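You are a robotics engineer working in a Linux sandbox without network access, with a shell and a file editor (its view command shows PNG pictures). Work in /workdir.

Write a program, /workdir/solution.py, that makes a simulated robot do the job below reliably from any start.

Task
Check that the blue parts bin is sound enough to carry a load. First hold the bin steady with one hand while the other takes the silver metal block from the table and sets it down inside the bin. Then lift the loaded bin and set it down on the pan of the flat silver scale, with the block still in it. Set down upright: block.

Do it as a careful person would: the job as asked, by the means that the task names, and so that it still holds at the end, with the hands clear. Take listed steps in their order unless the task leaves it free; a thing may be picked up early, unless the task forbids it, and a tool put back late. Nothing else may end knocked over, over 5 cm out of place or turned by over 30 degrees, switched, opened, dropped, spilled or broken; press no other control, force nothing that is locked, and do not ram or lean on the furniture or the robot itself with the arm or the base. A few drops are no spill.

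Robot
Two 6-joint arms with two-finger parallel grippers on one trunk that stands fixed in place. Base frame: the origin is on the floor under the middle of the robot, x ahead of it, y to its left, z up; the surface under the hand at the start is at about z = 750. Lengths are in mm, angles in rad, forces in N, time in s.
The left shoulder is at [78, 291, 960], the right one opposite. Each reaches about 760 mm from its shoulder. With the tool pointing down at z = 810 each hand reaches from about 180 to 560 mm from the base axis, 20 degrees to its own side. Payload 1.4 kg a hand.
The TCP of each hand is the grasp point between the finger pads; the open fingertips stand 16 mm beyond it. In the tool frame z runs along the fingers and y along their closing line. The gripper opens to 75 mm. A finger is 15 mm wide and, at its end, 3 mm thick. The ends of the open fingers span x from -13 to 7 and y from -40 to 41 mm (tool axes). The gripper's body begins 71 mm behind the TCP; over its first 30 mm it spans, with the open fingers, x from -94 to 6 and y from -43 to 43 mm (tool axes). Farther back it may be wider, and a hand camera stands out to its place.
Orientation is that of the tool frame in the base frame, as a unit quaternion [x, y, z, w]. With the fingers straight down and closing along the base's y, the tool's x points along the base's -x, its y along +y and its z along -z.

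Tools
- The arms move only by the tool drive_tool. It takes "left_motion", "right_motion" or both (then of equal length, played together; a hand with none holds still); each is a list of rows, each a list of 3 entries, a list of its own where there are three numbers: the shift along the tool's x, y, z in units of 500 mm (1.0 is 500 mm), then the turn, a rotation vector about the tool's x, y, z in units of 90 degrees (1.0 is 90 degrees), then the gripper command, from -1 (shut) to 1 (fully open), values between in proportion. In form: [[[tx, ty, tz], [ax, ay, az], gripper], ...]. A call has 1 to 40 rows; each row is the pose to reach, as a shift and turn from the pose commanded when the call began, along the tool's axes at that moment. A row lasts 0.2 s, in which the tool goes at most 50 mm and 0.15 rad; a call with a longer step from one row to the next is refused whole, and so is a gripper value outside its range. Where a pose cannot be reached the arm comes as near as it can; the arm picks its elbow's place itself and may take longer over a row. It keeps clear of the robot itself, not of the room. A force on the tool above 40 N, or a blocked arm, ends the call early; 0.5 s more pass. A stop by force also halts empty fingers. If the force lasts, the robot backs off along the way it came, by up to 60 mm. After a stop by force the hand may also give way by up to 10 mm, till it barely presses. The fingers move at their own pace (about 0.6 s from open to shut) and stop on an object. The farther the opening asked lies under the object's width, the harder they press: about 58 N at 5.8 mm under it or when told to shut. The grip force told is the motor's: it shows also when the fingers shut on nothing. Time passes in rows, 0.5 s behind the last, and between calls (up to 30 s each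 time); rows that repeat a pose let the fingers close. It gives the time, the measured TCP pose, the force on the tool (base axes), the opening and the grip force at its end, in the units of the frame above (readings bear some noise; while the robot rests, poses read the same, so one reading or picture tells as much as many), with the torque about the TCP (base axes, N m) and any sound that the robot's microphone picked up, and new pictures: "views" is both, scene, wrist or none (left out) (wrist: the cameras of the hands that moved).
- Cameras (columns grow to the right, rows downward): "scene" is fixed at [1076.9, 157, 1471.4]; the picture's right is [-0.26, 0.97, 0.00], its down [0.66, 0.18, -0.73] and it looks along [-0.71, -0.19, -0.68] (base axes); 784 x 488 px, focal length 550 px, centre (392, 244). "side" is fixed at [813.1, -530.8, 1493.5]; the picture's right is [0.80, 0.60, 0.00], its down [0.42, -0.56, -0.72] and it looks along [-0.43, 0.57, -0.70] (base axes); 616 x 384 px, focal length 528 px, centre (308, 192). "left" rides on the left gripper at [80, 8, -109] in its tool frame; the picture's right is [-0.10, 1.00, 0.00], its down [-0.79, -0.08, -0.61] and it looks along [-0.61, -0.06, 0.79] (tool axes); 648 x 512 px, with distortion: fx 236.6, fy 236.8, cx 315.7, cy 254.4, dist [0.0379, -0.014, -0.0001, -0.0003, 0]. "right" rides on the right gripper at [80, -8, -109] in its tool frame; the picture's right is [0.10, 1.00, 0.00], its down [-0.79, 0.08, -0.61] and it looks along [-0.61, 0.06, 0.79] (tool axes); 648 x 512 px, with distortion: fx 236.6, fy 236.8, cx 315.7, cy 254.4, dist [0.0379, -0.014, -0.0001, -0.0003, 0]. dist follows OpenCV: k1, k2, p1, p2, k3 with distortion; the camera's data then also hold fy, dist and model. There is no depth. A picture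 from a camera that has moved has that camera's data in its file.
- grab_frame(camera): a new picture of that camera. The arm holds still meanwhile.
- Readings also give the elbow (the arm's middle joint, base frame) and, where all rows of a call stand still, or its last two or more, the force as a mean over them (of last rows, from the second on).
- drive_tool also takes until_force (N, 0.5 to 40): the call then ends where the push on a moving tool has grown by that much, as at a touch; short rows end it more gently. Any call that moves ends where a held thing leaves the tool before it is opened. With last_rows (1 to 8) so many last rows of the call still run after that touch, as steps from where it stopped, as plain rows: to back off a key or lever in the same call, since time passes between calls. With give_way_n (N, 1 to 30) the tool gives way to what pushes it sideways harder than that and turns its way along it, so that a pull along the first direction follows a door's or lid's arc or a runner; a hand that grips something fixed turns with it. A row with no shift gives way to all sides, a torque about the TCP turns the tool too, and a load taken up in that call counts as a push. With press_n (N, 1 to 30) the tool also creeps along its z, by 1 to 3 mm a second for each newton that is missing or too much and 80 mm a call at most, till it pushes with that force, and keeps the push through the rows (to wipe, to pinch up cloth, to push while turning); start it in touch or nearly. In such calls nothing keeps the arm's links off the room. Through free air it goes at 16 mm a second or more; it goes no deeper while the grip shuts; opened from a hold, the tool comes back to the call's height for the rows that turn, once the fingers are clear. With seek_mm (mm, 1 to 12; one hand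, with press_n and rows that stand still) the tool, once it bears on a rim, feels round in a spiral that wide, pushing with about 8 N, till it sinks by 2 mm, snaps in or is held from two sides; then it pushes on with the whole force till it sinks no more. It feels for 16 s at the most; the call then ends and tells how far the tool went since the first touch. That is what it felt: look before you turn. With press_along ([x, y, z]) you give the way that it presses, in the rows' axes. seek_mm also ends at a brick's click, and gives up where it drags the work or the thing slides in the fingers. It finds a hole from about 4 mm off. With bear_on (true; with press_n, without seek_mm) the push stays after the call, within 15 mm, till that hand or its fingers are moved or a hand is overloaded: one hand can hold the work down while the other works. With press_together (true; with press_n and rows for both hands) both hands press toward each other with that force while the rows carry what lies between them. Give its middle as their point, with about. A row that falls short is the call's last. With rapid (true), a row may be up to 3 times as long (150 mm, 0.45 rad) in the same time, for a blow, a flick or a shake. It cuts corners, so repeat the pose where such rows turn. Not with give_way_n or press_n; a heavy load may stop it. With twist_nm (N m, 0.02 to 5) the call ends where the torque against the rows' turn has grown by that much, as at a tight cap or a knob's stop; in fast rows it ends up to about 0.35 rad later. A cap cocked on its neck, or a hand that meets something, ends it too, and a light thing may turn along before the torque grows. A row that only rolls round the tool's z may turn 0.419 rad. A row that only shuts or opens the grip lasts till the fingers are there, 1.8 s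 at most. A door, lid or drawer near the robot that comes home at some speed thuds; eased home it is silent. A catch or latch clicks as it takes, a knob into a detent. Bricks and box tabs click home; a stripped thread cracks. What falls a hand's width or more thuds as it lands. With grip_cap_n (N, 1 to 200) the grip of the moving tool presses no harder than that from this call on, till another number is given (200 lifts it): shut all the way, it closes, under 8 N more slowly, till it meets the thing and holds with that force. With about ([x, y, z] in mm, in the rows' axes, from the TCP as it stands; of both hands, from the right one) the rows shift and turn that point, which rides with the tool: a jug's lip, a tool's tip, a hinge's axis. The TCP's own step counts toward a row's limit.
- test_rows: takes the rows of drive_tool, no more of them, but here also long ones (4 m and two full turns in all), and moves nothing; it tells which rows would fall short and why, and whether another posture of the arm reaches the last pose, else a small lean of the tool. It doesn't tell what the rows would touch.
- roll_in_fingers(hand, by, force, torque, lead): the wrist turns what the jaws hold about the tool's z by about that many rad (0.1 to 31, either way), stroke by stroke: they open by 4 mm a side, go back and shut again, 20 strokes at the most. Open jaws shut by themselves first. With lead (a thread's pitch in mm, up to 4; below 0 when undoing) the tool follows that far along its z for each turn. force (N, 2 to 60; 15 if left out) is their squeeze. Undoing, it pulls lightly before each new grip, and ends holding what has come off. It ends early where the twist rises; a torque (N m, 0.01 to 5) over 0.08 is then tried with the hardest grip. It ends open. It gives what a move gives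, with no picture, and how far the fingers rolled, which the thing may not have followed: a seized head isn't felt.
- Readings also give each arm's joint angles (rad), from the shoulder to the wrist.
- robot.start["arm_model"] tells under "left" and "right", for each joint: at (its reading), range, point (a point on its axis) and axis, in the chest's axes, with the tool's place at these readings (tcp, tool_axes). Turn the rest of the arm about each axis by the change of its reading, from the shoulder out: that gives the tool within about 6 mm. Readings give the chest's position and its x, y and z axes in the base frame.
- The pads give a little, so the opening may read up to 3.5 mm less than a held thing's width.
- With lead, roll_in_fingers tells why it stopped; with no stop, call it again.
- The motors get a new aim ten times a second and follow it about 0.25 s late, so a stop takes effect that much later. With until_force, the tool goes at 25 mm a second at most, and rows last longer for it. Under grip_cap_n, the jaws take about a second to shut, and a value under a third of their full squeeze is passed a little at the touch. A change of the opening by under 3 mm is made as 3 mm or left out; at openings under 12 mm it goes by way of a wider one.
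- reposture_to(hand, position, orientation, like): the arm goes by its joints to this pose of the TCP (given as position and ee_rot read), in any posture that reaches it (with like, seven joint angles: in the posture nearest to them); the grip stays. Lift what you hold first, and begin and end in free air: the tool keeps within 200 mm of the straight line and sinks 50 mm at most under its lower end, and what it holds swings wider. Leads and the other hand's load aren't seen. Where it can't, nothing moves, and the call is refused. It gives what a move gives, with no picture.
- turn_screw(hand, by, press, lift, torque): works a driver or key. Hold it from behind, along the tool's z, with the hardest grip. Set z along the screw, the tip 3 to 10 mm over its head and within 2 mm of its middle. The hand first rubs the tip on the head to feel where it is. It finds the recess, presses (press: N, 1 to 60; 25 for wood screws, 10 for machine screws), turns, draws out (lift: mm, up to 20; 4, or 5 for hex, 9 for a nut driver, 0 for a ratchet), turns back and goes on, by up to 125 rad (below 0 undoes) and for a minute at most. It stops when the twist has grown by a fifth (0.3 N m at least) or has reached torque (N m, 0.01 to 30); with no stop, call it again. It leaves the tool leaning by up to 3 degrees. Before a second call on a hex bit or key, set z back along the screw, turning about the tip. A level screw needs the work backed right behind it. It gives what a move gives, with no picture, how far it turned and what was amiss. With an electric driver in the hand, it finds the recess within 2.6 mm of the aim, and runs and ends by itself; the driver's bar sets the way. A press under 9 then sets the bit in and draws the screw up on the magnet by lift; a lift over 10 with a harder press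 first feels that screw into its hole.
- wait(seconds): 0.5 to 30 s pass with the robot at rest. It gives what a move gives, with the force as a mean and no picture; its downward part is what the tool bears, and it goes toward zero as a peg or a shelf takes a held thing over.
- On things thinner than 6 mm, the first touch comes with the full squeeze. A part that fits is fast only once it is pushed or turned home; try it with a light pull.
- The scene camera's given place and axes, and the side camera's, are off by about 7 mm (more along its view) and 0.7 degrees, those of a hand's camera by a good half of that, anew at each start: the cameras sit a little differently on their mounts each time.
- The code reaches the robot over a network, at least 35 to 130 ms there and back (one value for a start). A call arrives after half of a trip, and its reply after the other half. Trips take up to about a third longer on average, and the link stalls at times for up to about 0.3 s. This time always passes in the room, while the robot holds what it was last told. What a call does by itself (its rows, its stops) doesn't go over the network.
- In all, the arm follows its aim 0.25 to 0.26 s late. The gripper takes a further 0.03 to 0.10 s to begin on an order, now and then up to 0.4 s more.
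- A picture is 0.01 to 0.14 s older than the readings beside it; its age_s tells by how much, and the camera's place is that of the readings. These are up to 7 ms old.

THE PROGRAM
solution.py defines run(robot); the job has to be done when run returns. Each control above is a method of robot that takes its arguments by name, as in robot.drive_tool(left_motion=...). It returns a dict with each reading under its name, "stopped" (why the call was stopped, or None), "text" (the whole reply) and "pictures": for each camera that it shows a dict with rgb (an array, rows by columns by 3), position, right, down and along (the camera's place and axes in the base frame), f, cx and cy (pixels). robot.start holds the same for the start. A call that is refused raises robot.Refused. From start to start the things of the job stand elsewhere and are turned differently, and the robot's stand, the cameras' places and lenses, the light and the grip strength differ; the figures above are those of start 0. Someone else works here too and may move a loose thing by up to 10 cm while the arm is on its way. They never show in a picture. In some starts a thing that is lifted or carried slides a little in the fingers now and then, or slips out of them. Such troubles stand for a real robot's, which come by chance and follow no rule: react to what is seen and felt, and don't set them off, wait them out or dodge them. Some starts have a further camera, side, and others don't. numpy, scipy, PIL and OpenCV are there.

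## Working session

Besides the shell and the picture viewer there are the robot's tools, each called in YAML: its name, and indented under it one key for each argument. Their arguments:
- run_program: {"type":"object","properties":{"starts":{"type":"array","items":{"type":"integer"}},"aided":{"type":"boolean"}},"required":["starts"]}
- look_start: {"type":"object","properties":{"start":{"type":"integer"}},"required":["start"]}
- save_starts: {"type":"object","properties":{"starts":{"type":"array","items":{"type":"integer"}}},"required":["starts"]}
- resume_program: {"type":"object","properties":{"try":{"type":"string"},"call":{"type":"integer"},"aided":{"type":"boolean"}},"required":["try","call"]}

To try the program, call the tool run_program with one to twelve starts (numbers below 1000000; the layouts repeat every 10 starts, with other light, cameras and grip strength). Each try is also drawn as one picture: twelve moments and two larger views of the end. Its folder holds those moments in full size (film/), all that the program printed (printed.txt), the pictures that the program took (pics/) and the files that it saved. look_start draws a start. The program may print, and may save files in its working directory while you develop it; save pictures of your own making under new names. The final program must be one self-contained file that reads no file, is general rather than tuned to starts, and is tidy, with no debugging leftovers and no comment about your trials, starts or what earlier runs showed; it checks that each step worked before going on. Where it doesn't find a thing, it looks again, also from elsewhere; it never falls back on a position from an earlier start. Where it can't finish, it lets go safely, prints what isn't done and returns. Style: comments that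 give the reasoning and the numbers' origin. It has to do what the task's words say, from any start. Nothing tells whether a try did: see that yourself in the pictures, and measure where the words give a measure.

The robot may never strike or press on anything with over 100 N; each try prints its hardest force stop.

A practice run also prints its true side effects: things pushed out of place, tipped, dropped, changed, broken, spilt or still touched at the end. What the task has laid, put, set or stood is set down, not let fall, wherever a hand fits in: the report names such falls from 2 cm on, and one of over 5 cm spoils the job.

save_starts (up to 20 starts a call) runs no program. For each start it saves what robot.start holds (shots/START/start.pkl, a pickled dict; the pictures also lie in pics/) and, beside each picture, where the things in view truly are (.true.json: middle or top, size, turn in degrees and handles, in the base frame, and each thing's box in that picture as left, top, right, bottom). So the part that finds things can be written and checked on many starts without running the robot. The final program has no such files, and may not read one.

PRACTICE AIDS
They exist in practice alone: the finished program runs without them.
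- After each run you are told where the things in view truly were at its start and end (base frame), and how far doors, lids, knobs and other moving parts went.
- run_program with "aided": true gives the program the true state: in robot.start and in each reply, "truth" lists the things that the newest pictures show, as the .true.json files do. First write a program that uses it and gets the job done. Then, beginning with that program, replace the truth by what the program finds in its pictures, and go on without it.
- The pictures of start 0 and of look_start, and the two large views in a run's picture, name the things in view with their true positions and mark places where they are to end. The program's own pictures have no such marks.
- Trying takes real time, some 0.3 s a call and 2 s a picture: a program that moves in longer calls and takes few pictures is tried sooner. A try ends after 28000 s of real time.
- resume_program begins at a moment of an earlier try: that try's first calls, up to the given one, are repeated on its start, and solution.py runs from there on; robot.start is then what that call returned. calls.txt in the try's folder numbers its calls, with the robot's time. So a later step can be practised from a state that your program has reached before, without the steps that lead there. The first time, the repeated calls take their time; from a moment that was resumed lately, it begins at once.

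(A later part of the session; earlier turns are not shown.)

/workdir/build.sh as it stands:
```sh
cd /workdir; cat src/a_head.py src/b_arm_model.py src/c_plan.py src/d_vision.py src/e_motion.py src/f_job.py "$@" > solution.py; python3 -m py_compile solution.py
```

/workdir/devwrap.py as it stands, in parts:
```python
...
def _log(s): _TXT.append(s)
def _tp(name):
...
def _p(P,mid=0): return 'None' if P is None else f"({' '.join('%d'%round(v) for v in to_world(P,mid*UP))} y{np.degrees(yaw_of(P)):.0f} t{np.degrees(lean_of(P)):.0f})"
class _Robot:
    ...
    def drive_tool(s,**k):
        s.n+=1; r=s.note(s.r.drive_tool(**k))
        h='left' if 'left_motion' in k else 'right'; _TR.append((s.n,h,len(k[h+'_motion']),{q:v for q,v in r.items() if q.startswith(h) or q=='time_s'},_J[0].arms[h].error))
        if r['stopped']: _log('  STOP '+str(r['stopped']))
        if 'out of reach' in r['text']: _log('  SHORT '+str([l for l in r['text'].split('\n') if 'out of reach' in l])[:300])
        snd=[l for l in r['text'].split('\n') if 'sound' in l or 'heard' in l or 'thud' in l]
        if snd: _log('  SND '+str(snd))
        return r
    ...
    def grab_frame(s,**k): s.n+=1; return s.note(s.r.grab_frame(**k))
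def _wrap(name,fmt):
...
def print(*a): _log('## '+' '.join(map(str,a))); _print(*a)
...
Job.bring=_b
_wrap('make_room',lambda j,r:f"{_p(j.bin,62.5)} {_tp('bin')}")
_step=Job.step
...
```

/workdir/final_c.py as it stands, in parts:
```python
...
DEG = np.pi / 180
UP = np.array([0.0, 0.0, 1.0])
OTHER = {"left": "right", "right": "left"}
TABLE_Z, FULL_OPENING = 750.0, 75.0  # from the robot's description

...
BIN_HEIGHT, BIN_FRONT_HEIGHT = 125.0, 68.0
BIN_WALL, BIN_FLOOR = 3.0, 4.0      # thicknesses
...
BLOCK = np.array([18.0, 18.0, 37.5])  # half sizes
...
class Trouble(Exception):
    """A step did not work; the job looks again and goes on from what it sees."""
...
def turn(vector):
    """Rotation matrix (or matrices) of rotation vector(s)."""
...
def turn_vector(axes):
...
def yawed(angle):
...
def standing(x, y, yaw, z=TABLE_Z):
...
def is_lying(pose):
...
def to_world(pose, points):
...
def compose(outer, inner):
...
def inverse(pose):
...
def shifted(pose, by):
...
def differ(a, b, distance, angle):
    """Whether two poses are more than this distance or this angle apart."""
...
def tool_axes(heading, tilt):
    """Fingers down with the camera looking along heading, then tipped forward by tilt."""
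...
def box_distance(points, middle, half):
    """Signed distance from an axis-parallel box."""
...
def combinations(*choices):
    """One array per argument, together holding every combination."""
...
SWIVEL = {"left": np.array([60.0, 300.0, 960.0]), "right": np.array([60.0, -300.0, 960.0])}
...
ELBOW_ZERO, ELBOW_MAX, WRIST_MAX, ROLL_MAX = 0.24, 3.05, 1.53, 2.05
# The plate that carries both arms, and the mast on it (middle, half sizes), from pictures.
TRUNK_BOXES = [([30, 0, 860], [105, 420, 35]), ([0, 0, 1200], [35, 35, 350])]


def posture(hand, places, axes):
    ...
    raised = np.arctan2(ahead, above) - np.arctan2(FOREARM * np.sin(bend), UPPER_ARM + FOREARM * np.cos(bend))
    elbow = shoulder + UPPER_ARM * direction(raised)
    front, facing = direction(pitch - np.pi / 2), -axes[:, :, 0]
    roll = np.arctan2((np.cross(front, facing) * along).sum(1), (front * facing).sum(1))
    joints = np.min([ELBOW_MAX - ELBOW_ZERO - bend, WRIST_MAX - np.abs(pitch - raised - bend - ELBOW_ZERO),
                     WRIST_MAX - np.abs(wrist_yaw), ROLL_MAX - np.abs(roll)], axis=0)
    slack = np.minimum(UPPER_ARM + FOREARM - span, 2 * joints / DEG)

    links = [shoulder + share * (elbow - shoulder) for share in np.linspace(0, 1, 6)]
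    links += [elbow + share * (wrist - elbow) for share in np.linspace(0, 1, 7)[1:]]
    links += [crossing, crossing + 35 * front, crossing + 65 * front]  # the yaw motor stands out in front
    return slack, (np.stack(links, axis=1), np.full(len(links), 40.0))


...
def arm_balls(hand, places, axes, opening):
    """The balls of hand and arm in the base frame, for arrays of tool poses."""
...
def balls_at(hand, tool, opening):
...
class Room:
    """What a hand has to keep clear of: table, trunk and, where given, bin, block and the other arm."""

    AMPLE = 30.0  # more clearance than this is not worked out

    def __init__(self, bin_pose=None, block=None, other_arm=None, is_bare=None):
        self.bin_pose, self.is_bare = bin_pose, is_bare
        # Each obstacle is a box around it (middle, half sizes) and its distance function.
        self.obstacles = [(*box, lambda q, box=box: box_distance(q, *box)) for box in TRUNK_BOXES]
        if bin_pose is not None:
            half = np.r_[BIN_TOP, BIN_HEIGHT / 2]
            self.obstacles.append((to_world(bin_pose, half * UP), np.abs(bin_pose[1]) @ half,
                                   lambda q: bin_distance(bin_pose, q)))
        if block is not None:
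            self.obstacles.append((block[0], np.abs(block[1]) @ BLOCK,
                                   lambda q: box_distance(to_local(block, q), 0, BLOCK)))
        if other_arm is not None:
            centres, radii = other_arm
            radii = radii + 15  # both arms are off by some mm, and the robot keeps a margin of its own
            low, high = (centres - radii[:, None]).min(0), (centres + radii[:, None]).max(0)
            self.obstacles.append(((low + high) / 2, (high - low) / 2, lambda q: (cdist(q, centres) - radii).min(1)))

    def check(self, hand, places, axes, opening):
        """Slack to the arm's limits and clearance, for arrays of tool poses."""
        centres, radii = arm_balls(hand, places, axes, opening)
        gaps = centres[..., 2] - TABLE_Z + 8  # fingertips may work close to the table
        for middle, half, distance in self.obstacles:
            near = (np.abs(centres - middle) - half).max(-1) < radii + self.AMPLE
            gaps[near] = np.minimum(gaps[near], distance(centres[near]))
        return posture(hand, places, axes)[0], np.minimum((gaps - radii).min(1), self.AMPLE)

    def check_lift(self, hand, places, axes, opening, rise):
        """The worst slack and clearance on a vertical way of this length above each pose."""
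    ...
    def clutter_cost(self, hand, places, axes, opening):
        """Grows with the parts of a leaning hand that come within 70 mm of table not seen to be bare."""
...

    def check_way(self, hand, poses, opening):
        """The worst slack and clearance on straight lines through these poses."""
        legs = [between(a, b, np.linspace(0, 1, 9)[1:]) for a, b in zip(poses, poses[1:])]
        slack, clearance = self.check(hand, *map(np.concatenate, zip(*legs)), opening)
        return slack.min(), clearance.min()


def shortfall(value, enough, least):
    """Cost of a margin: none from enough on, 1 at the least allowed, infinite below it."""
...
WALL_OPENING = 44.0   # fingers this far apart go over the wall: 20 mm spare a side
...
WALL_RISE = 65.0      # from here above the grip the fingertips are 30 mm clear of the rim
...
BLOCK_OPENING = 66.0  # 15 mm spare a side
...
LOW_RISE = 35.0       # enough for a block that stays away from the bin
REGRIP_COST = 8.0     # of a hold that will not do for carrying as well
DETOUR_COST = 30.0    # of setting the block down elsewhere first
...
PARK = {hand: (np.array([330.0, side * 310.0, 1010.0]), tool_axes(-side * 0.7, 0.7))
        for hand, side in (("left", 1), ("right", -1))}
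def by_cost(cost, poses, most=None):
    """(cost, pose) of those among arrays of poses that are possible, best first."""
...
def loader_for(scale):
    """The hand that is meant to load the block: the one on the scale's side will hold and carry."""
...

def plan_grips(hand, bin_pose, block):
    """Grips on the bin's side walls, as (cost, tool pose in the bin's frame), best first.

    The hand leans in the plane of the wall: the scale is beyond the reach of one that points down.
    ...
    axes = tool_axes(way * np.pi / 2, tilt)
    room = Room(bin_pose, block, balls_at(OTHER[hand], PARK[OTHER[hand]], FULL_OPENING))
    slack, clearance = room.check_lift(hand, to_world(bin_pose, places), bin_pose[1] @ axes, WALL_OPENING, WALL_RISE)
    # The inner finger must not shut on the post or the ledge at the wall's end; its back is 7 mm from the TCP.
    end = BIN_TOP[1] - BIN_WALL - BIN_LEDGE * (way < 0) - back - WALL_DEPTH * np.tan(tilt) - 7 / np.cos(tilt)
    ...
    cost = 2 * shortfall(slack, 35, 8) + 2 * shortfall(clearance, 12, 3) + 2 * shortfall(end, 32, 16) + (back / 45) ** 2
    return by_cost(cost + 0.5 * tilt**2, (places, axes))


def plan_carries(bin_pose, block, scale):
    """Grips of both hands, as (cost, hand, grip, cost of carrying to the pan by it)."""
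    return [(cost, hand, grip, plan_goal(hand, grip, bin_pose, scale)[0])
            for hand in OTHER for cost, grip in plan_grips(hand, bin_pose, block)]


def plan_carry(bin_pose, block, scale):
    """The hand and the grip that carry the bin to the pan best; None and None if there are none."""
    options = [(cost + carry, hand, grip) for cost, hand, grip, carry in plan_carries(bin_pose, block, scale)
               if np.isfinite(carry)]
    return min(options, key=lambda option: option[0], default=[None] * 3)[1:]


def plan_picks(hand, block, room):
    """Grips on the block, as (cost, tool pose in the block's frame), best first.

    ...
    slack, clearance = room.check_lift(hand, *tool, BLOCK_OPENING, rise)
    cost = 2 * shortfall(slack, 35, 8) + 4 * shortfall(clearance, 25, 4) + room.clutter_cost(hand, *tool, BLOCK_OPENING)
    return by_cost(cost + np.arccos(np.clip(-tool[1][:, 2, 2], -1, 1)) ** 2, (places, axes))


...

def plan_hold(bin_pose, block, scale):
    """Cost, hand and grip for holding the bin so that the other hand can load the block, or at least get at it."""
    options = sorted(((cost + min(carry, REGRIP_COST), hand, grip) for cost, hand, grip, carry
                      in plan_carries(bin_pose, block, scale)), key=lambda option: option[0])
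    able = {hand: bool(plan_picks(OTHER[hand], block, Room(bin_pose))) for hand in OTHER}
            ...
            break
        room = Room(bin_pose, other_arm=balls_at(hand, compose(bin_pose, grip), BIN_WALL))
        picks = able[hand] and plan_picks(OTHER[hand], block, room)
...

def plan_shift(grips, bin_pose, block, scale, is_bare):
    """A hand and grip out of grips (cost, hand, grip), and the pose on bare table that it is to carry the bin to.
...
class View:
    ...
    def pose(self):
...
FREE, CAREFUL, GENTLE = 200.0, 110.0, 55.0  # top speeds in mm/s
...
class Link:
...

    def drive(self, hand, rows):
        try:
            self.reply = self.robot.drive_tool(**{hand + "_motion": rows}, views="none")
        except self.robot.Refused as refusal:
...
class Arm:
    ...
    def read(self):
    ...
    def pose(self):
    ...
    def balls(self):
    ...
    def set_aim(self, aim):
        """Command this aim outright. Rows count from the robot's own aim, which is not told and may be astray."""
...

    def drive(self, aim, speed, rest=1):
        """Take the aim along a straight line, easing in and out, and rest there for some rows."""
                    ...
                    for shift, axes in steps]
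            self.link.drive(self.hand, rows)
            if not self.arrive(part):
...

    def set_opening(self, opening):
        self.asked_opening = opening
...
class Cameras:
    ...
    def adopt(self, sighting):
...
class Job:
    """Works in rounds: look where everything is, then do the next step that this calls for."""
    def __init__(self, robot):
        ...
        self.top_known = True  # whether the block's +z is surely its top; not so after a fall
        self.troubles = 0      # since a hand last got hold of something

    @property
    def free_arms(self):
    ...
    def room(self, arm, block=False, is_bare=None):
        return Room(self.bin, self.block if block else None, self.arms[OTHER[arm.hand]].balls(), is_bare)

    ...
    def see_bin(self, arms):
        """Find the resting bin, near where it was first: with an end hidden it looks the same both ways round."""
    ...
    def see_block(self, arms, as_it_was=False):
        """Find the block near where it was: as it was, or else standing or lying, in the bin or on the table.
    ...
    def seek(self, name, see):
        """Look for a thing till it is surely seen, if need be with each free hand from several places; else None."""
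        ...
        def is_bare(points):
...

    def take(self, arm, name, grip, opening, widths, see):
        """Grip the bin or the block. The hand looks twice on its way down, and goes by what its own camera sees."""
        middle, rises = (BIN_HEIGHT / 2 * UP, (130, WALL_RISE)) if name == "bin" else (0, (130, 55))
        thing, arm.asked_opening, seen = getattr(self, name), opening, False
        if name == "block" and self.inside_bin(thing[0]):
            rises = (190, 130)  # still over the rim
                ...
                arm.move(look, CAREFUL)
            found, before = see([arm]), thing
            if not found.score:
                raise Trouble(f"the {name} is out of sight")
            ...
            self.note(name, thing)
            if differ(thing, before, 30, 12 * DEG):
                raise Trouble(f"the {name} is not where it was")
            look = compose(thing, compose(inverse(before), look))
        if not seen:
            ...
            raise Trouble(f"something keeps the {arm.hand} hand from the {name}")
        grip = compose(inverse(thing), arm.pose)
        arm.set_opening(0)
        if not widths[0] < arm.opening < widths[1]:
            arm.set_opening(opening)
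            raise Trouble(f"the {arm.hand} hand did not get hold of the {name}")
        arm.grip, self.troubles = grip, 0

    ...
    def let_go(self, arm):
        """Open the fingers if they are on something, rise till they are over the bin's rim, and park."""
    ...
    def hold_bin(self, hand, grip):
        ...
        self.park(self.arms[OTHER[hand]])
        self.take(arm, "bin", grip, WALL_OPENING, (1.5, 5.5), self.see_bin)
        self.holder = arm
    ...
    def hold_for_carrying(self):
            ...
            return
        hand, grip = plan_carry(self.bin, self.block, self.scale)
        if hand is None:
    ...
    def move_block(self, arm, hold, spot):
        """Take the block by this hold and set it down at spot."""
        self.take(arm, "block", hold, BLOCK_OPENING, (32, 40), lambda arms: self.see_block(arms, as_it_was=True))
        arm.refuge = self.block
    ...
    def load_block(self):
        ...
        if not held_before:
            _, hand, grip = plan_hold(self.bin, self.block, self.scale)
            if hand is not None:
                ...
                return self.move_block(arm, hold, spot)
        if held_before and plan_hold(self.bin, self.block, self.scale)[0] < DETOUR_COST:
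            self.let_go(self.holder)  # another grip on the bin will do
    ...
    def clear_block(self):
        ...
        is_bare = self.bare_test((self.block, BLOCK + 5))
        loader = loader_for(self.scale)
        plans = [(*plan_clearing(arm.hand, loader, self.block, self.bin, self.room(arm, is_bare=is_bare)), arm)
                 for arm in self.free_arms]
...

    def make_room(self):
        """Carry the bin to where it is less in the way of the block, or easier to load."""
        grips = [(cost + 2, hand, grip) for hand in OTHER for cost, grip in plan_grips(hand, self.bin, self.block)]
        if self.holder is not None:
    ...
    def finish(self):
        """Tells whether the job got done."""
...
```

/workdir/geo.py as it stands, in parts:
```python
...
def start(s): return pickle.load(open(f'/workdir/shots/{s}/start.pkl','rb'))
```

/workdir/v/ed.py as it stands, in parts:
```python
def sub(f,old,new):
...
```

View /workdir/v/o.png

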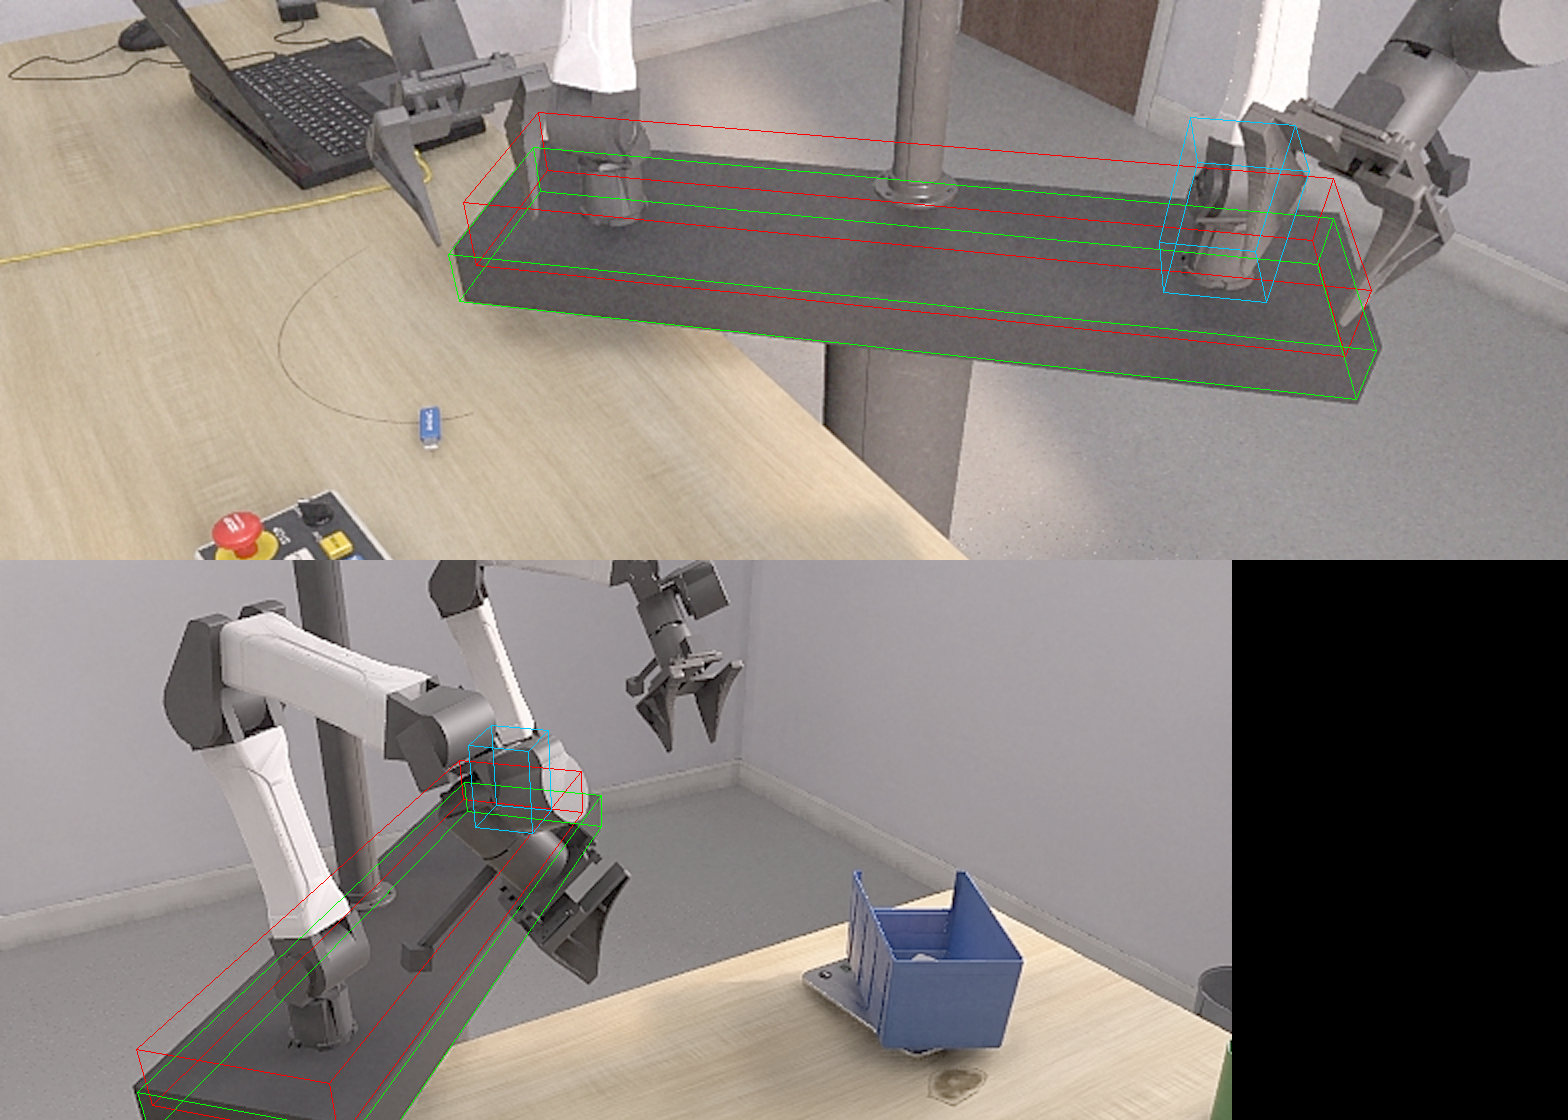

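```bash
cd /workdir && export OMP_NUM_THREADS=1 OPENBLAS_NUM_THREADS=1 && cat v/ed.py pmap.py; grep -n "TRUNK_BOXES" src/*.py; nproc
```

```text
def sub(f,old,new):
    p=f'/workdir/src/{f}.py'; s=open(p).read(); assert s.count(old)==1,(f,old[:60],s.count(old)); open(p,'w').write(s.replace(old,new))
def between_(f,a,b,new):
    p=f'/workdir/src/{f}.py'; s=open(p).read(); i=s.index(a); k=s.index(b,i); open(p,'w').write(s[:i]+new+s[k:])
import sys,glob,os,json,numpy as np
d=sys.argv[1]; a,b=int(sys.argv[2]),int(sys.argv[3])
F=sorted((int(os.path.basename(f).split('_')[0]),f) for f in glob.glob(f'{d}/pics/*.json') if not os.path.basename(f).startswith('000'))
C=[l.split() for l in open(d+'/calls.txt')]; G=[c for c in C if c[3]=='grab_frame']
m={int(c[0]):f for c,f in zip(G,F)}; o=[]
for c in C[a-1:b]:
    n=int(c[0])
    if n in m:
        cam=m[n][1].split('_')[-1][:-5]
        o.append(f"[{m[n][0]}{cam[:2]}]")
    else: o.append(f"{n}{c[3][0]}@{float(c[1]):.0f}")
print(' '.join(o))
src/b_arm_model.py:11:TRUNK_BOXES = [([30, 0, 860], [105, 420, 35]), ([0, 0, 1200], [35, 35, 350])]
src/b_arm_model.py:97:        self.obstacles = [(*box, lambda q, box=box: box_distance(q, *box)) for box in TRUNK_BOXES]
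src/c_plan.py:214:    for roomy in ground_distance(bin_pose, places, BIN_TOP), box_distance(places, *TRUNK_BOXES[0]) - 30:
1
```

```bash
cd /workdir && export OMP_NUM_THREADS=1 OPENBLAS_NUM_THREADS=1 && cat > v/e16.py <<'E'
from ed import *
sub('b_arm_model','''# The plate that carries both arms, and the mast on it (middle, half sizes), from pictures.
TRUNK_BOXES = [([30, 0, 860], [105, 420, 35]), ([0, 0, 1200], [35, 35, 350])]
''','''# The plate that carries both arms, the mast on it and the two swivels (middle, half sizes): their sizes
# in pictures, with the 7 mm or so by which test_rows shows the robot to keep off them.
TRUNK_BOXES = [([44, 0, 825], [126, 440, 34]), ([0, 0, 1200], [35, 35, 350]),
               *((swivel - 40 * UP, [52, 52, 70]) for swivel in SWIVEL.values())]
''')
sub('b_arm_model','''    links = [shoulder + share * (elbow - shoulder) for share in np.linspace(0, 1, 6)]
    links += [elbow + share * (wrist - elbow) for share in np.linspace(0, 1, 7)[1:]]
    links += [crossing, crossing + 35 * front, crossing + 65 * front]  # the yaw motor stands out in front
''','''    links = [crossing + 65 * front, crossing + 35 * front, crossing]  # the yaw motor stands out in front
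    links += [wrist + share * (elbow - wrist) for share in np.linspace(0, 1, 7)[:-1]]
    links += [elbow + share * (shoulder - elbow) for share in np.linspace(0, 1, 6)]
''')
sub('b_arm_model','''        centres, radii = arm_balls(hand, places, axes, opening)
        gaps = centres[..., 2] - TABLE_Z + 8''','''        centres, radii = arm_balls(hand, places, axes, opening)
        centres, radii = centres[:, :-2], radii[:-2]  # the last two sit on the trunk
        gaps = centres[..., 2] - TABLE_Z + 8''')
sub('c_plan','box_distance(places, *TRUNK_BOXES[0]) - 30','box_distance(places, *TRUNK_BOXES[0])')
E
(cd v && python3 e16.py) && cat > t64.py <<'E'
# coverage of picks near the trunk
from rp import *
far=standing(480,100,0)
room=Room(far,None,balls_at('left',PARK['left'],75))
for y in (-270,-110):
    print('y',y,' cols: long axis at 0..165 deg from x, both ways; last: standing at 0,20,45,65')
    for x in range(170,275,12):
        row=[]
        for a in range(0,180,15):
            c=[]
            for b in (a,a+180):
                blk=np.array([x,y,768.]),yawed(b*DEG)@turn([0,np.pi/2,0])
                p=plan_picks('right',blk,room); c.append(p[0][0] if p else np.inf)
            row.append(max(c))
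        st=[(plan_picks('right',standing(x,y,a*DEG,787.5),room) or [[np.inf]])[0][0] for a in (0,20,45,65)]
        print(x,' '.join('%4.1f'%v if np.isfinite(v) else '   -' for v in row),'|',' '.join('%4.1f'%v if np.isfinite(v) else '   -' for v in st))
E
python3 t64.py
```

```text
y -270  cols: long axis at 0..165 deg from x, both ways; last: standing at 0,20,45,65
170    -    -    -    -    -    -    -    -    -    -    -    - |    -    -    -    -
182  1.8    -    -    -    -    -    -    -    -    -    -    - |    -    -    -    -
194  1.6  1.6  2.6    -    -    -    -    -    -    -  2.6  1.6 |  5.1    -    -    -
206  1.3  1.3  1.3  1.5  3.9    -    -    -  3.9  1.5  1.3  1.3 |  2.0  2.5    -  2.9
218  1.3  1.3  1.3  1.3  1.3  2.5    -  2.5  1.3  1.3  1.3  1.3 |  1.4  1.4  1.7  1.2
230  1.3  1.3  1.3  1.3  1.0  1.3  2.9  1.3  1.0  1.3  1.3  1.3 |  1.4  1.0  0.1  0.4
242  1.3  1.3  1.3  1.3  1.0  1.0  1.0  1.0  1.0  1.3  1.3  1.3 |  0.2  0.0  0.0  0.0
254  1.3  1.3  1.3  1.0  1.0  1.0  1.0  1.0  1.0  1.0  1.3  1.3 |  0.0  0.0  0.0  0.0
266  1.3  1.3  1.0  1.0  1.0  1.0  1.0  1.0  1.0  1.0  1.0  1.3 |  0.0  0.0  0.0  0.0
y -110  cols: long axis at 0..165 deg from x, both ways; last: standing at 0,20,45,65
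170    -    -    -    -    -    -    -    -    -    -    -    - |    -    -    -    -
182  1.3  3.6    -    -    -    -    -    -    -    -    -  3.6 |  3.6    -    -    -
194  1.3  1.3  2.6    -    -    -    -    -    -    -  2.6  1.3 |  0.6    -    -    -
206  1.3  1.3  1.3  1.5  3.9    -    -    -  3.9  1.5  1.3  1.3 |  0.0  0.9    -  1.6
218  1.3  1.3  1.3  1.3  1.3  3.1    -  2.5  1.3  1.3  1.3  1.3 |  0.0  0.0  0.9  0.0
230  1.3  1.3  1.3  1.3  1.0  1.3  2.9  1.5  1.0  1.3  1.3  1.3 |  0.0  0.0  0.0  0.0
242  1.3  1.3  1.3  1.3  1.0  1.0  1.0  1.4  1.0  1.3  1.3  1.3 |  0.0  0.0  0.0  0.0
254  1.3  1.8  1.6  1.0  1.0  1.0  1.0  1.2  1.0  1.0  1.3  1.3 |  0.0  0.0  0.0  0.0
266  1.3  1.4  1.0  1.0  1.0  1.0  1.0  1.0  1.0  1.0  1.0  1.3 |  0.0  0.0  0.0  0.0
```

```bash
cd /workdir && export OMP_NUM_THREADS=1 OPENBLAS_NUM_THREADS=1 && cat > v/e17.py <<'E'
from ed import *
# ---- failed grips
sub('b_arm_model','''    """What a hand has to keep clear of: table, trunk and, where given, bin, block and the other arm."""
''','''    """What a hand has to keep clear of: table, trunk and, where given, bin, block and the other arm.

    is_bare tests points on the table; failed lists (hand, tool pose) of grips that have just failed.
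    """
''')
sub('b_arm_model','''other_arm=None, is_bare=None):
        self.bin_pose, self.is_bare = bin_pose, is_bare
''','''other_arm=None, is_bare=None, failed=()):
        self.bin_pose, self.is_bare, self.failed = bin_pose, is_bare, failed
''')
sub('b_arm_model','''    def check_way(self''','''    def repeat_cost(self, hand, places, axes):
        """For arrays of tool poses: 4 for each failure there, fading within about 50 mm or 0.4 rad of it."""
        unlike = [np.linalg.norm(np.c_[(places - tool[0]) / 50, turn_vector(axes @ tool[1].T) / 0.4], axis=1)
                  for failed_hand, tool in self.failed if failed_hand == hand]
        return 4 * np.exp(-np.square(unlike)).sum(0)

    def check_way(self''')
sub('c_plan','def plan_grips(hand, bin_pose, block):','def plan_grips(hand, bin_pose, block, failed):')
sub('c_plan','''    room = Room(bin_pose, block, balls_at(OTHER[hand], PARK[OTHER[hand]], FULL_OPENING))
    slack, clearance = room.check_lift(hand, to_world(bin_pose, places), bin_pose[1] @ axes, WALL_OPENING, WALL_RISE)
''','''    room = Room(bin_pose, block, balls_at(OTHER[hand], PARK[OTHER[hand]], FULL_OPENING), failed=failed)
    tool = to_world(bin_pose, places), bin_pose[1] @ axes
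    slack, clearance = room.check_lift(hand, *tool, WALL_OPENING, WALL_RISE)
''')
sub('c_plan','return by_cost(cost + 0.5 * tilt**2, (places, axes))','return by_cost(cost + 0.5 * tilt**2 + room.repeat_cost(hand, *tool), (places, axes))')
sub('c_plan','def plan_carries(bin_pose, block, scale):','def plan_carries(bin_pose, block, scale, failed):')
sub('c_plan','in plan_grips(hand, bin_pose, block)]','in plan_grips(hand, bin_pose, block, failed)]')
sub('c_plan','def plan_carry(bin_pose, block, scale):','def plan_carry(bin_pose, block, scale, failed):')
sub('c_plan','''in plan_carries(bin_pose, block, scale)
               if''','''in plan_carries(bin_pose, block, scale, failed)
               if''')
sub('c_plan','''    cost = 2 * shortfall(slack, 35, 8) + 4 * shortfall(clearance, 25, 4) + room.clutter_cost(hand, *tool, BLOCK_OPENING)
    return by_cost(cost + np.arccos''','''    cost = 2 * shortfall(slack, 35, 8) + 4 * shortfall(clearance, 25, 4)
    cost += room.clutter_cost(hand, *tool, BLOCK_OPENING) + room.repeat_cost(hand, *tool)
    return by_cost(cost + np.arccos''')
sub('c_plan','def plan_hold(bin_pose, block, scale):','def plan_hold(bin_pose, block, scale, failed):')
sub('c_plan','in plan_carries(bin_pose, block, scale)), key','in plan_carries(bin_pose, block, scale, failed)), key')
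sub('c_plan','compose(bin_pose, grip), BIN_WALL))','compose(bin_pose, grip), BIN_WALL), failed=failed)')
sub('f_job','''        self.troubles = 0      # since a hand last got hold of something
''','''        self.troubles = 0      # since a hand last got hold of something
        self.failed = []       # (hand, tool pose) of the grips tried since then
''')
sub('f_job','.balls(), is_bare)','.balls(), is_bare, self.failed)')
sub('f_job','hand, grip = plan_carry(self.bin, self.block, self.scale)','hand, grip = plan_carry(self.bin, self.block, self.scale, self.failed)')
sub('f_job','_, hand, grip = plan_hold(self.bin, self.block, self.scale)','_, hand, grip = plan_hold(self.bin, self.block, self.scale, self.failed)')
sub('f_job','plan_hold(self.bin, self.block, self.scale)[0]','plan_hold(self.bin, self.block, self.scale, self.failed)[0]')
sub('f_job','''for hand in OTHER for cost, grip in plan_grips(hand, self.bin, self.block)]''','''for hand in OTHER
                 for cost, grip in plan_grips(hand, self.bin, self.block, self.failed)]''')
# ---- approach split from take
sub('f_job','''    def take(self, arm, name, grip, opening, widths, see):
        """Grip the bin or the block. The hand looks twice on its way down, and goes by what its own camera sees."""
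        middle, rises = (BIN_HEIGHT / 2 * UP, (130, WALL_RISE)) if name == "bin" else (0, (130, 55))
        thing, arm.asked_opening, seen = getattr(self, name), opening, False
''','''    def approach(self, arm, name, grip, opening):
        """Bring the tool to this pose on the bin or the block. The hand looks twice on its way, and goes by that."""
        middle, rises = (BIN_HEIGHT / 2 * UP, (130, WALL_RISE)) if name == "bin" else (0, (130, 55))
        thing, arm.asked_opening, seen = getattr(self, name), opening, False
        self.failed.append((arm.hand, compose(thing, grip)))  # till it has worked
''')
sub('f_job','''            found, before = see([arm]), thing
''','''            found, before = self.see_bin([arm]) if name == "bin" else self.see_block([arm], as_it_was=True), thing
''')
sub('f_job','''            if differ(thing, before, 30, 12 * DEG):
''','''            if differ(thing, before, 30, 12 * DEG):
                self.failed.pop()  # no fault of the grip
''')
sub('f_job','''        grip = compose(inverse(thing), arm.pose)
        arm.set_opening(0)
''','''
    def take(self, arm, name, grip, opening, widths):
        """Grip the bin or the block, and check that the fingers end between these widths."""
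        self.approach(arm, name, grip, opening)
        grip = compose(inverse(getattr(self, name)), arm.pose)
        arm.set_opening(0)
''')
sub('f_job','arm.grip, self.troubles = grip, 0','arm.grip, self.troubles, self.failed = grip, 0, []')
sub('f_job','(1.5, 5.5), self.see_bin)','(1.5, 5.5))')
sub('f_job','(32, 40), lambda arms: self.see_block(arms, as_it_was=True))','(32, 40))')
# ---- wipe
sub('c_plan','''def plan_shift(''','''def plan_wipe(hand, block, room):
    """Cost, tool pose (block's frame) and stroke for wiping a lying block from the trunk with shut fingertips."""
    heading, tilt, way = combinations(np.arange(-120, 121, 20) * DEG, np.arange(-36, 37, 12) * DEG,
                                      np.arange(-45, 46, 15) * DEG)
    axes, strokes = tool_axes(heading, tilt), WIPE * yawed(way)[:, :, 0]
    places = block[0] + (BLOCK[0] + 6) * UP - FINGERTIP * axes[:, :, 2]  # just over the middle of its upper face
    slack, clearance = np.minimum(*(room.check_lift(hand, places + end, axes, 0, 55) for end in (0, strokes)))
    cost = 2 * shortfall(slack, 35, 8) + 4 * shortfall(clearance, 25, 4) + room.repeat_cost(hand, places, axes)
    # It may slide or roll, and has to end on bare table.
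    around = np.transpose(combinations(*[np.arange(-40, 41, 10)] * 2, [TABLE_Z - block[0][2]]))
    cost += 4 * shortfall(room.is_bare((block[0] + strokes)[:, None] + around).mean(1), 1, 0.9) + tilt**2 + way**2
    best = cost.argmin()
    return cost[best], compose(inverse(block), (places[best], axes[best])), strokes[best]


def plan_shift(''')
sub('c_plan','''REGRIP_COST = 8.0 ''','''WIPE = 60.0           # a block that touches the trunk's plate is free to take this much farther out
REGRIP_COST = 8.0 ''')
sub('a_head','TABLE_Z, FULL_OPENING = 750.0, 75.0 ','TABLE_Z, FULL_OPENING, FINGERTIP = 750.0, 75.0, 16.0 ')
sub('e_motion','''    def drive(self, hand, rows):
        try:
            self.reply = self.robot.drive_tool(**{hand + "_motion": rows}, views="none")''','''    def drive(self, hand, rows, **options):
        try:
            self.reply = self.robot.drive_tool(**{hand + "_motion": rows}, views="none", **options)''')
sub('e_motion','def drive(self, aim, speed, rest=1):','def drive(self, aim, speed, rest=1, **options):')
sub('e_motion','self.link.drive(self.hand, rows)','self.link.drive(self.hand, rows, **options)')
sub('e_motion','''    def set_opening(self''','''    def wipe(self, stroke, force):
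        """Press straight down with this force, keep it up through a level stroke, and come off again."""
        for shift in (0, stroke):
            self.drive(shifted(self.aim, shift), GENTLE, press_n=force, press_along=(-UP @ self.aim[1]).tolist())
        self.set_aim(shifted(self.read, 20 * UP))

    def set_opening(self''')
sub('f_job','''        loader = loader_for(self.scale)
        plans = [(*plan_clearing''','''        if self.wipe_block(is_bare):
            return True
        loader = loader_for(self.scale)
        plans = [(*plan_clearing''')
sub('f_job','''    def make_room(self):''','''    def wipe_block(self, is_bare):
        """Draw out a block that lies so near the trunk that a finger hardly fits behind it. Tells whether it did."""
        rooms = {arm: self.room(arm, is_bare=is_bare) for arm in self.free_arms}
        picks = [cost for arm in rooms for cost, _ in plan_picks(arm.hand, self.block, self.room(arm))]
        cramped = box_distance(self.block[0], *TRUNK_BOXES[0]) < 75 and min(picks, default=np.inf) > 3
        if not (cramped and is_lying(self.block)):
            return False
        cost, touch, stroke, arm = min(((*plan_wipe(arm.hand, self.block, room), arm) for arm, room in rooms.items()),
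                                       key=lambda plan: plan[0])
        if not np.isfinite(cost):
            return False
        self.approach(arm, "block", touch, 0)
        before = self.block
        arm.wipe(stroke, 10)
        self.let_go(arm)
        if not self.seek("block", self.see_block) or not differ(self.block, before, 15, 20 * DEG):
            raise Trouble("the block did not come out from beside the trunk")
        return True

    def make_room(self):''')
E
(cd v && python3 e17.py) && cat > v/resume133.py <<'E'
FAULT=()
def _resumed(robot):
    robot.start['pictures']={c:robot.grab_frame(camera=c)['pictures'][c] for c in('scene','side','left','right')}
    job=Job(robot); a=job.arms['left']; a.asked_opening=0
    job.bin=job.cameras.adopt(job.see_bin(job.arms.values())); job.holder=a; a.grip=compose(inverse(job.bin),a.pose)
    job.block=standing(228,-272,2.06,900); job.top_known=False
    print('finish',job.finish())
_run=_resumed
E
python3 - <<'E'
s=open('/workdir/devwrap.py').read()
if "'wipe_block'" not in s:
    s=s.replace("_wrap('make_room'","_wrap('wipe_block',lambda j,r,*a:f\"{r} {_p(j.block)} {_tp('block')}\")\n_wrap('approach',lambda j,r,a,*x:f\"{a.hand} {a.pose[0]} z {a.pose[1][:,2]*10} F {j.link.reply[a.hand+'_contact_force']}\")\n_wrap('make_room'")
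    s=s.replace("        if r['stopped']: _log('  STOP '+str(r['stopped']))","        if 'press_n' in k: _log('  PRESS '+r['text'].replace('\\n',' | ')[:1400])\n        if r['stopped']: _log('  STOP '+str(r['stopped']))",1)
    open('/workdir/devwrap.py','w').write(s)
E
sh build.sh devwrap.py v/resume133.py; cat src/*.py | awk 'length>120'
```

```text
(no output)
```

resume_program:
  try: "034_start133"
  call: 29
  aided: true

```text
start 133: the program crashed; ended at 328 s after 215 calls; force stops 0; side effects: none; picture: runs/039_start133/film.png
truly, at the start (base frame, mm): blue parts bin middle [413.0, -61.0, 812.0], turned -160.0 degrees; short test block middle [228.0, -272.0, 787.0], turned 118.0 degrees; parts scale pan top [677.0, 72.0, 768.0], turned -135.0 degrees; usb stick middle [316.0, -411.0, 754.0], turned -65.0 degrees; parts scale tare button middle [565.0, 107.0, 769.0], slid to -0.0 (shut 0.0, open 2.0); down button middle [538.0, -364.0, 798.0], slid to -0.0 (shut 0.0, open 3.0); probe button middle [517.0, -390.0, 798.0], slid to -0.0 (shut 0.0, open 3.0); speed dial middle [488.0, -421.0, 804.0], turned to 70.0 degrees (shut 0.0, open 70.0); power switch middle [573.0, -335.0, 798.0], turned to 20.0 degrees (shut 0.0, open 20.0); up button middle [560.0, -382.0, 798.0], slid to -0.0 (shut 0.0, open 3.0); cycle button middle [539.0, -408.0, 798.0], slid to -0.0 (shut 0.0, open 3.0); jog box middle [558.0, -401.0, 773.0], turned -129.0 degrees; emergency stop middle [534.0, -458.0, 815.0], slid to 0.0 (shut 0.0, open 7.0)
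truly, at the end (base frame, mm): blue parts bin middle [690.0, 75.0, 830.0], turned -162.0 degrees; short test block middle [710.0, 34.0, 809.0], turned -69.0 degrees; cover bin top [690.0, 75.0, 772.0], turned -162.0 degrees; parts scale pan top [677.0, 72.0, 768.0], turned -135.0 degrees; usb stick middle [316.0, -411.0, 754.0], turned -65.0 degrees; speed dial middle [488.0, -421.0, 804.0], turned to 70.0 degrees (shut 0.0, open 70.0); probe button middle [517.0, -390.0, 798.0], slid to -0.0 (shut 0.0, open 3.0); down button middle [538.0, -364.0, 798.0], slid to -0.0 (shut 0.0, open 3.0); cycle button middle [539.0, -408.0, 798.0], slid to -0.0 (shut 0.0, open 3.0); up button middle [560.0, -382.0, 798.0], slid to -0.0 (shut 0.0, open 3.0); emergency stop middle [534.0, -458.0, 815.0], slid to 0.0 (shut 0.0, open 7.0); power switch middle [573.0, -335.0, 798.0], turned to 20.0 degrees (shut 0.0, open 20.0); jog box middle [558.0, -401.0, 773.0], turned -129.0 degrees; parts scale tare button middle [565.0, 107.0, 769.0], slid to -0.0 (shut 0.0, open 2.0)
truly, parts that move: parts scale tare button slides from 0 (shut) to 2 (open) mm: -0 at the start, -0 to -0 on the way, -0 at the end; down button slides from 0 (shut) to 3 (open) mm: -0 at the start, -0 to -0 on the way, -0 at the end; probe button slides from 0 (shut) to 3 (open) mm: -0 at the start, -0 to -0 on the way, -0 at the end; speed dial turns from 0 (shut) to 70 (open) degrees: 70 at the start, 70 to 70 on the way, 70 at the end; power switch turns from 0 (shut) to 20 (open) degrees: 20 at the start, 20 to 20 on the way, 20 at the end; up button slides from 0 (shut) to 3 (open) mm: -0 at the start, -0 to -0 on the way, -0 at the end; cycle button slides from 0 (shut) to 3 (open) mm: -0 at the start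, -0 to -0 on the way, -0 at the end; emergency stop slides from 0 (shut) to 7 (open) mm: 0 at the start, 0 to 0 on the way, 0 at the end
Trouble: the block is not where it was.
Trouble: something keeps the right hand from the block.
finish True
Traceback (most recent call last):
  File "solution.py", line 2009, in run
    finally: open('log.txt','w').write('\n'.join(_TXT)+'\n'); pickle.dump(_REC,open('rec.pkl','wb')); pickle.dump((_TR,_AIM),open('trace.pkl','wb'))
                                                              ~~~~~~~~~~~^^^^^^^^^^^^^^^^^^^^^^^^^^^
TypeError: cannot pickle 'dict_values' object
```

```bash
cd /workdir && sed -i 's/job.arms.values())); job.holder/list(job.arms.values()))); job.holder/' v/resume133.py; cut -c1-900 runs/039_start133/log.txt | head -80
```

```text
4 50s see_bin 1.44 (411 -59 812 y-160 t0) [413 -62 813 y-160 t0] sc si ri[-7,2,2,-1,1,0]
4 50s see_bin 1.62 (411 -60 812 y-160 t0) [413 -62 813 y-160 t0] sc si ri[-8,2,3,-1,1,0]
4 50s see_footing 1.62 (411 -60 812 y-160 t0) [413 -62 813 y-160 t0] sc si ri[-8,2,3,-1,1,0]
4 50s see_scale 1.45 (677 72 768 y-135 t0) [677 72 768 y-135 t0] sc si
4 50s see_block 0.65 (201 -240 768 y157 t90) [199 -241 768 y-164 t90] si
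5 61s look_at True right [ 184.  -246.6  768. ] [-0.7 -0.3  0.7]
8 61s see_block 1.50 (198 -239 768 y91 t90) [199 -241 768 y-164 t90] sc si ri[-2,6,6,1,1,0]
10 66s find_top known True (201 -240 768 y157 t90) [199 -241 768 y-164 t90]
17 72s see_block 1.71 (198 -239 768 y-162 t90) [199 -241 768 y-164 t90] sc si ri[-3,0,5,-1,0,1]
21 75s see_block 1.62 (197 -239 768 y18 t90) [199 -241 768 y-164 t90] sc si ri[-1,-1,6,-2,0,1]
22 78s approach right [ 200.9 -243.6  809.7] z [-1.5  1.3 -9.8] F [-0.6, -1.8, 3.2]
  PRESS time_s: 79.1 | left_position: [337.8, -72.8, 858.0] | left_ee_rot: [0.497, 0.716, -0.28, 0.403] | left_contact_force: [-1.1, 0.1, 0.4] | left_mean force: [0.3, 0.16, -0.38] | left_wrist_torque: [0.01, -0.11, 0.07] | left_opening: 2.7 | left_gripper_force: 59.8 | left_joint angles: [0.836, 0.375, 0.0, 2.25, -0.473, 1.25, -0.204] | left_elbow: [138.1, 213.8, 1205.9] | right_position: [202.5, -241.9, 802.2] | right_ee_rot: [0.342, 0.934, 0.05, -0.096] | right_contact_force: [-0.6, -3.3, 11.3] | right_mean force: [-0.93, -3.42, 10.55] | right_wrist_torque: [-0.18, -0.05, 0.01] | right_opening: 0.0 | right_gripper_force: 46.5 | right_joint angles: [0.019, 0.108, 0.0, 2.58, 0.595, 1.408, 0.709] | right_elbow: [108.9, -299.0, 1221.9] | right joints allow a turn about the tool's z of: [0.873, -2.443] | chest position: [-0.0, 0.0, 960.0] | chest axes: [[1.0, 0.0, 0.0], [0.0, 1.0, 0.0], [0
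  PRESS time_s: 81.6 | left_position: [337.8, -72.8, 857.9] | left_ee_rot: [0.498, 0.716, -0.279, 0.403] | left_contact_force: [-0.6, 1.1, -0.1] | left_wrist_torque: [-0.03, -0.07, 0.01] | left_opening: 2.7 | left_gripper_force: 60.2 | left_joint angles: [0.836, 0.375, 0.0, 2.25, -0.473, 1.25, -0.204] | left_elbow: [138.1, 213.8, 1205.9] | right_position: [225.1, -238.1, 800.6] | right_ee_rot: [0.342, 0.924, 0.035, -0.166] | right_contact_force: [-5.5, -0.8, 9.3] | right_wrist_torque: [-0.07, 0.05, 0.02] | right_opening: 0.0 | right_gripper_force: 45.7 | right_joint angles: [0.019, 0.33, 0.0, 2.372, 0.728, 1.386, 0.7] | right_elbow: [165.1, -298.2, 1210.2] | right joints allow a turn about the tool's z of: [1.396, -2.967] | chest position: [-0.1, 0.0, 960.0] | chest axes: [[1.0, 0.0, 0.0001], [0.0, 1.0, 0.0], [-0.0001, 0.0, 1.0]]
31 91s see_block 0.69 (214 -234 768 y100 t90) [217 -237 768 y-177 t90] si
31 91s wipe_block True (214 -234 768 y100 t90) [217 -237 768 y-177 t90]
31 91s see_bin 1.64 (411 -60 813 y-160 t0) [413 -62 813 y-160 t0] sc si ri[-6,2,4,-1,2,0]
31 91s see_footing 1.64 (411 -60 813 y-160 t0) [413 -62 813 y-160 t0] sc si ri[-6,2,4,-1,2,0]
31 91s see_scale inf (677 72 768 y-135 t0) [677 72 768 y-135 t0] 
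31 91s see_block 0.67 (217 -237 768 y67 t90) [217 -237 768 y-177 t90] si
31 91s wipe_block False (217 -237 768 y67 t90) [217 -237 768 y-177 t90]
35 101s see_block 1.55 (215 -235 768 y19 t90) [217 -237 768 y-177 t90] sc si ri[-2,1,5,-1,1,0]
39 104s see_block 1.11 (214 -235 768 y75 t90) [217 -237 768 y-177 t90] sc ri[-2,0,6,-1,1,0]
40 107s approach right [ 220.6 -247.6  773.2] z [-1.7  3.8 -9.1] F [-0.7, -0.1, 1.7]
41 109s take block right open 35.7 grip [ -5.2  -0.9 -14.5] 114
43 110s watch_block 0.71 (215 -232 816 y-97 t90) [218 -235 816 y-61 t90] grip [ -5.5   1.8 -15.4] 115
47 125s watch_block 0.72 (360 -360 820 y74 t91) [368 -356 821 y90 t94] grip [ -7.3   1.3 -15.2] 116
51 131s set_down (360 -360 768 y0 t90) held (359 -362 767 y-89 t89) F [-1.8, 0.2, 3.7]
58 141s see_bin 1.63 (411 -61 813 y-160 t0) [413 -62 812 y-160 t0] sc si ri[-6,2,5,-1,2,0]
58 141s see_footing 1.63 (411 -61 813 y-160 t0) [413 -62 812 y-160 t0] sc si ri[-6,2,5,-1,2,0]
58 141s see_scale inf (677 72 768 y-135 t0) [677 72 768 y-135 t0] 
58 141s see_block 1.11 (364 -357 768 y-164 t90) [366 -358 768 y81 t90] sc si
58 141s wipe_block False (364 -357 768 y-164 t90) [366 -358 768 y81 t90]
62 152s see_block 1.45 (364 -357 768 y-162 t90) [366 -358 768 y81 t90] sc si ri[-4,6,5,0,1,1]
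66 155s see_block 1.58 (417 -364 768 y-113 t90) [420 -364 768 y-11 t90] sc si ri[-3,6,6,0,1,1]
## Trouble: the block is not where it was.
72 166s see_bin 1.64 (411 -61 813 y-160 t0) [413 -62 812 y-160 t0] sc si ri[-6,0,2,-1,2,0]
72 166s see_footing 1.64 (411 -61 813 y-160 t0) [413 -62 812 y-160 t0] sc si ri[-6,0,2,-1,2,0]
72 166s see_scale inf (677 72 768 y-135 t0) [677 72 768 y-135 t0] 
72 166s see_block 1.48 (418 -364 768 y-165 t90) [420 -364 768 y-11 t90] sc si ri[-6,0,3,0,1,0]
72 166s wipe_block False (418 -364 768 y-165 t90) [420 -364 768 y-11 t90]
76 177s see_block 1.56 (418 -364 768 y-174 t90) [420 -364 768 y-11 t90] sc si ri[-5,4,4,0,1,1]
80 180s see_block 1.27 (417 -365 768 y-103 t90) [420 -364 768 y-11 t90] sc ri[-3,3,4,0,1,0]
## Trouble: something keeps the right hand from the block.
87 194s see_bin 1.55 (410 -59 812 y-160 t0) [413 -62 812 y-160 t0] sc si ri[-6,2,1,0,2,0]
87 194s see_footing 1.55 (410 -59 812 y-160 t0) [413 -62 812 y-160 t0] sc si ri[-6,2,1,0,2,0]
87 194s see_scale inf (677 72 768 y-135 t0) [677 72 768 y-135 t0] 
87 194s see_block 1.42 (417 -362 768 y-168 t90) [420 -364 768 y-11 t90] sc si ri[-6,2,2,0,1,0]
87 194s wipe_block False (417 -362 768 y-168 t90) [420 -364 768 y-11 t90]
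91 201s see_block 1.70 (417 -363 768 y155 t90) [420 -364 768 y-11 t90] sc si ri[-3,7,6,0,1,1]
95 203s see_block 1.33 (416 -362 768 y136 t90) [420 -364 768 y-11 t90] sc si ri[-1,5,6,0,1,0]
96 206s approach right [ 413.4 -373.4  775.2] z [ 1.   6.  -7.9] F [-1.9, 3.2, 1.6]
97 208s take block right open 35.7 grip [-7.2 -1.  11.2] 52
100 211s watch_block 0.65 (413 -364 824 y-165 t90) [417 -366 823 y179 t90] grip [-6.4  1.5 10.7] 52
104 222s watch_block 0.63 (330 -330 822 y-60 t0) [335 -330 821 y-59 t3] grip [-6.   1.1 10.2] 52
107 227s set_down (330 -330 788 y-60 t0) held (330 -330 789 y-60 t1) F [-6.7, -1.0, 18.0]
114 238s see_bin 1.60 (410 -60 813 y-160 t0) [413 -62 812 y-160 t0] sc si ri[-7,4,5,-1,2,0]
114 238s see_footing 1.60 (410 -60 813 y-160 t0) [413 -62 812 y-160 t0] sc si ri[-7,4,5,-1,2,0]
114 238s see_scale inf (677 72 768 y-135 t0) [677 72 768 y-135 t0] 
114 238s see_block 1.01 (334 -331 787 y-59 t0) [336 -333 787 y-59 t0] sc si
118 242s see_block 1.49 (333 -331 787 y-59 t0) [336 -333 787 y-59 t0] sc si ri[-3,4,6,0,2,0]
122 245s see_block 1.36 (333 -330 787 y-60 t0) [336 -333 787 y-59 t0] sc si ri[-3,3,6,-1,2,0]
123 248s approach right [ 334.3 -328.6  814.1] z [ 2.4  1.3 -9.6] F [0.3, 1.6, 1.8]
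124 249s take block right open 35.7 grip [-1.   1.7 26.6] 16
127 254s watch_block 0.63 (331 -328 938 y-60 t0) [333 -331 936 y-58 t0] grip [ 1.6  2.2 24.4] 16
129 258s watch_block 0.70 (425 -104 940 y-70 t1) [430 -114 936 y-69 t3] grip [ 1.4  3.6 24.2] 16
129 258s watch_rim 0.66 (425 -113 937 y-70 t1) [430 -114 936 y-69 t3]
134 266s set_down (425 -101 792 y-70 t0) held (425 -101 797 y-70 t0) F [1.8, 1.8, 7.2]
141 274s see_bin 1.63 (410 -61 813 y-160 t0) [413 -62 812 y-160 t0] sc si ri[-6,1,2,-1,2,0]
141 274s see_footing 1.63 (410 -61 813 y-160 t0) [413 -62 812 y-160 t0] sc si ri[-6,1,2,-1,2,0]
141 274s see_scale inf (677 72 768 y-135 t0) [677 72 768 y-135 t0] 
141 274s see_block 0.83 (431 -102 791 y-70 t0) [434 -102 791 y-68 t0] sc ri[-6,1,2,-1,2,0]
149 282s watch_bin 0.91 (406 -62 856 y-160 t3) [408 -63 856 y-160 t2] blk [428 -103 834 y-68 t2]
149 282s see_scale inf (677 72 768 y-135 t0) [677 72 768 y-135 t0] 
157 287s watch_bin 0.91 (469 -65 865 y-160 t0) [472 -67 865 y-160 t0] blk [492 -108 844 y-68 t0]
157 287s see_scale inf (677 72 768 y-135 t0) [677 72 768 y-135 t0] 
165 292s watch_bin 0.90 (540 -50 862 y-160 t0) [543 -52 863 y-160 t0] blk [564 -92 842 y-68 t0]
165 292s see_scale inf (677 72 768 y-135 t0) [677 72 768 y-135 t0] 
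174 297s watch_bin 0.86 (617 -29 863 y-153 t0) [619 -31 864 y-153 t0] blk [645 -69 843 y-60 t0]
174 297s see_scale inf (677 72 768 y-135 t0) [677 72 768 y-135 t0] 
181 301s watch_bin 0.87 (660 -5 863 y-148 t1) [663 -6 865 y-147 t0] blk [692 -41 844 y-55 t0]
```

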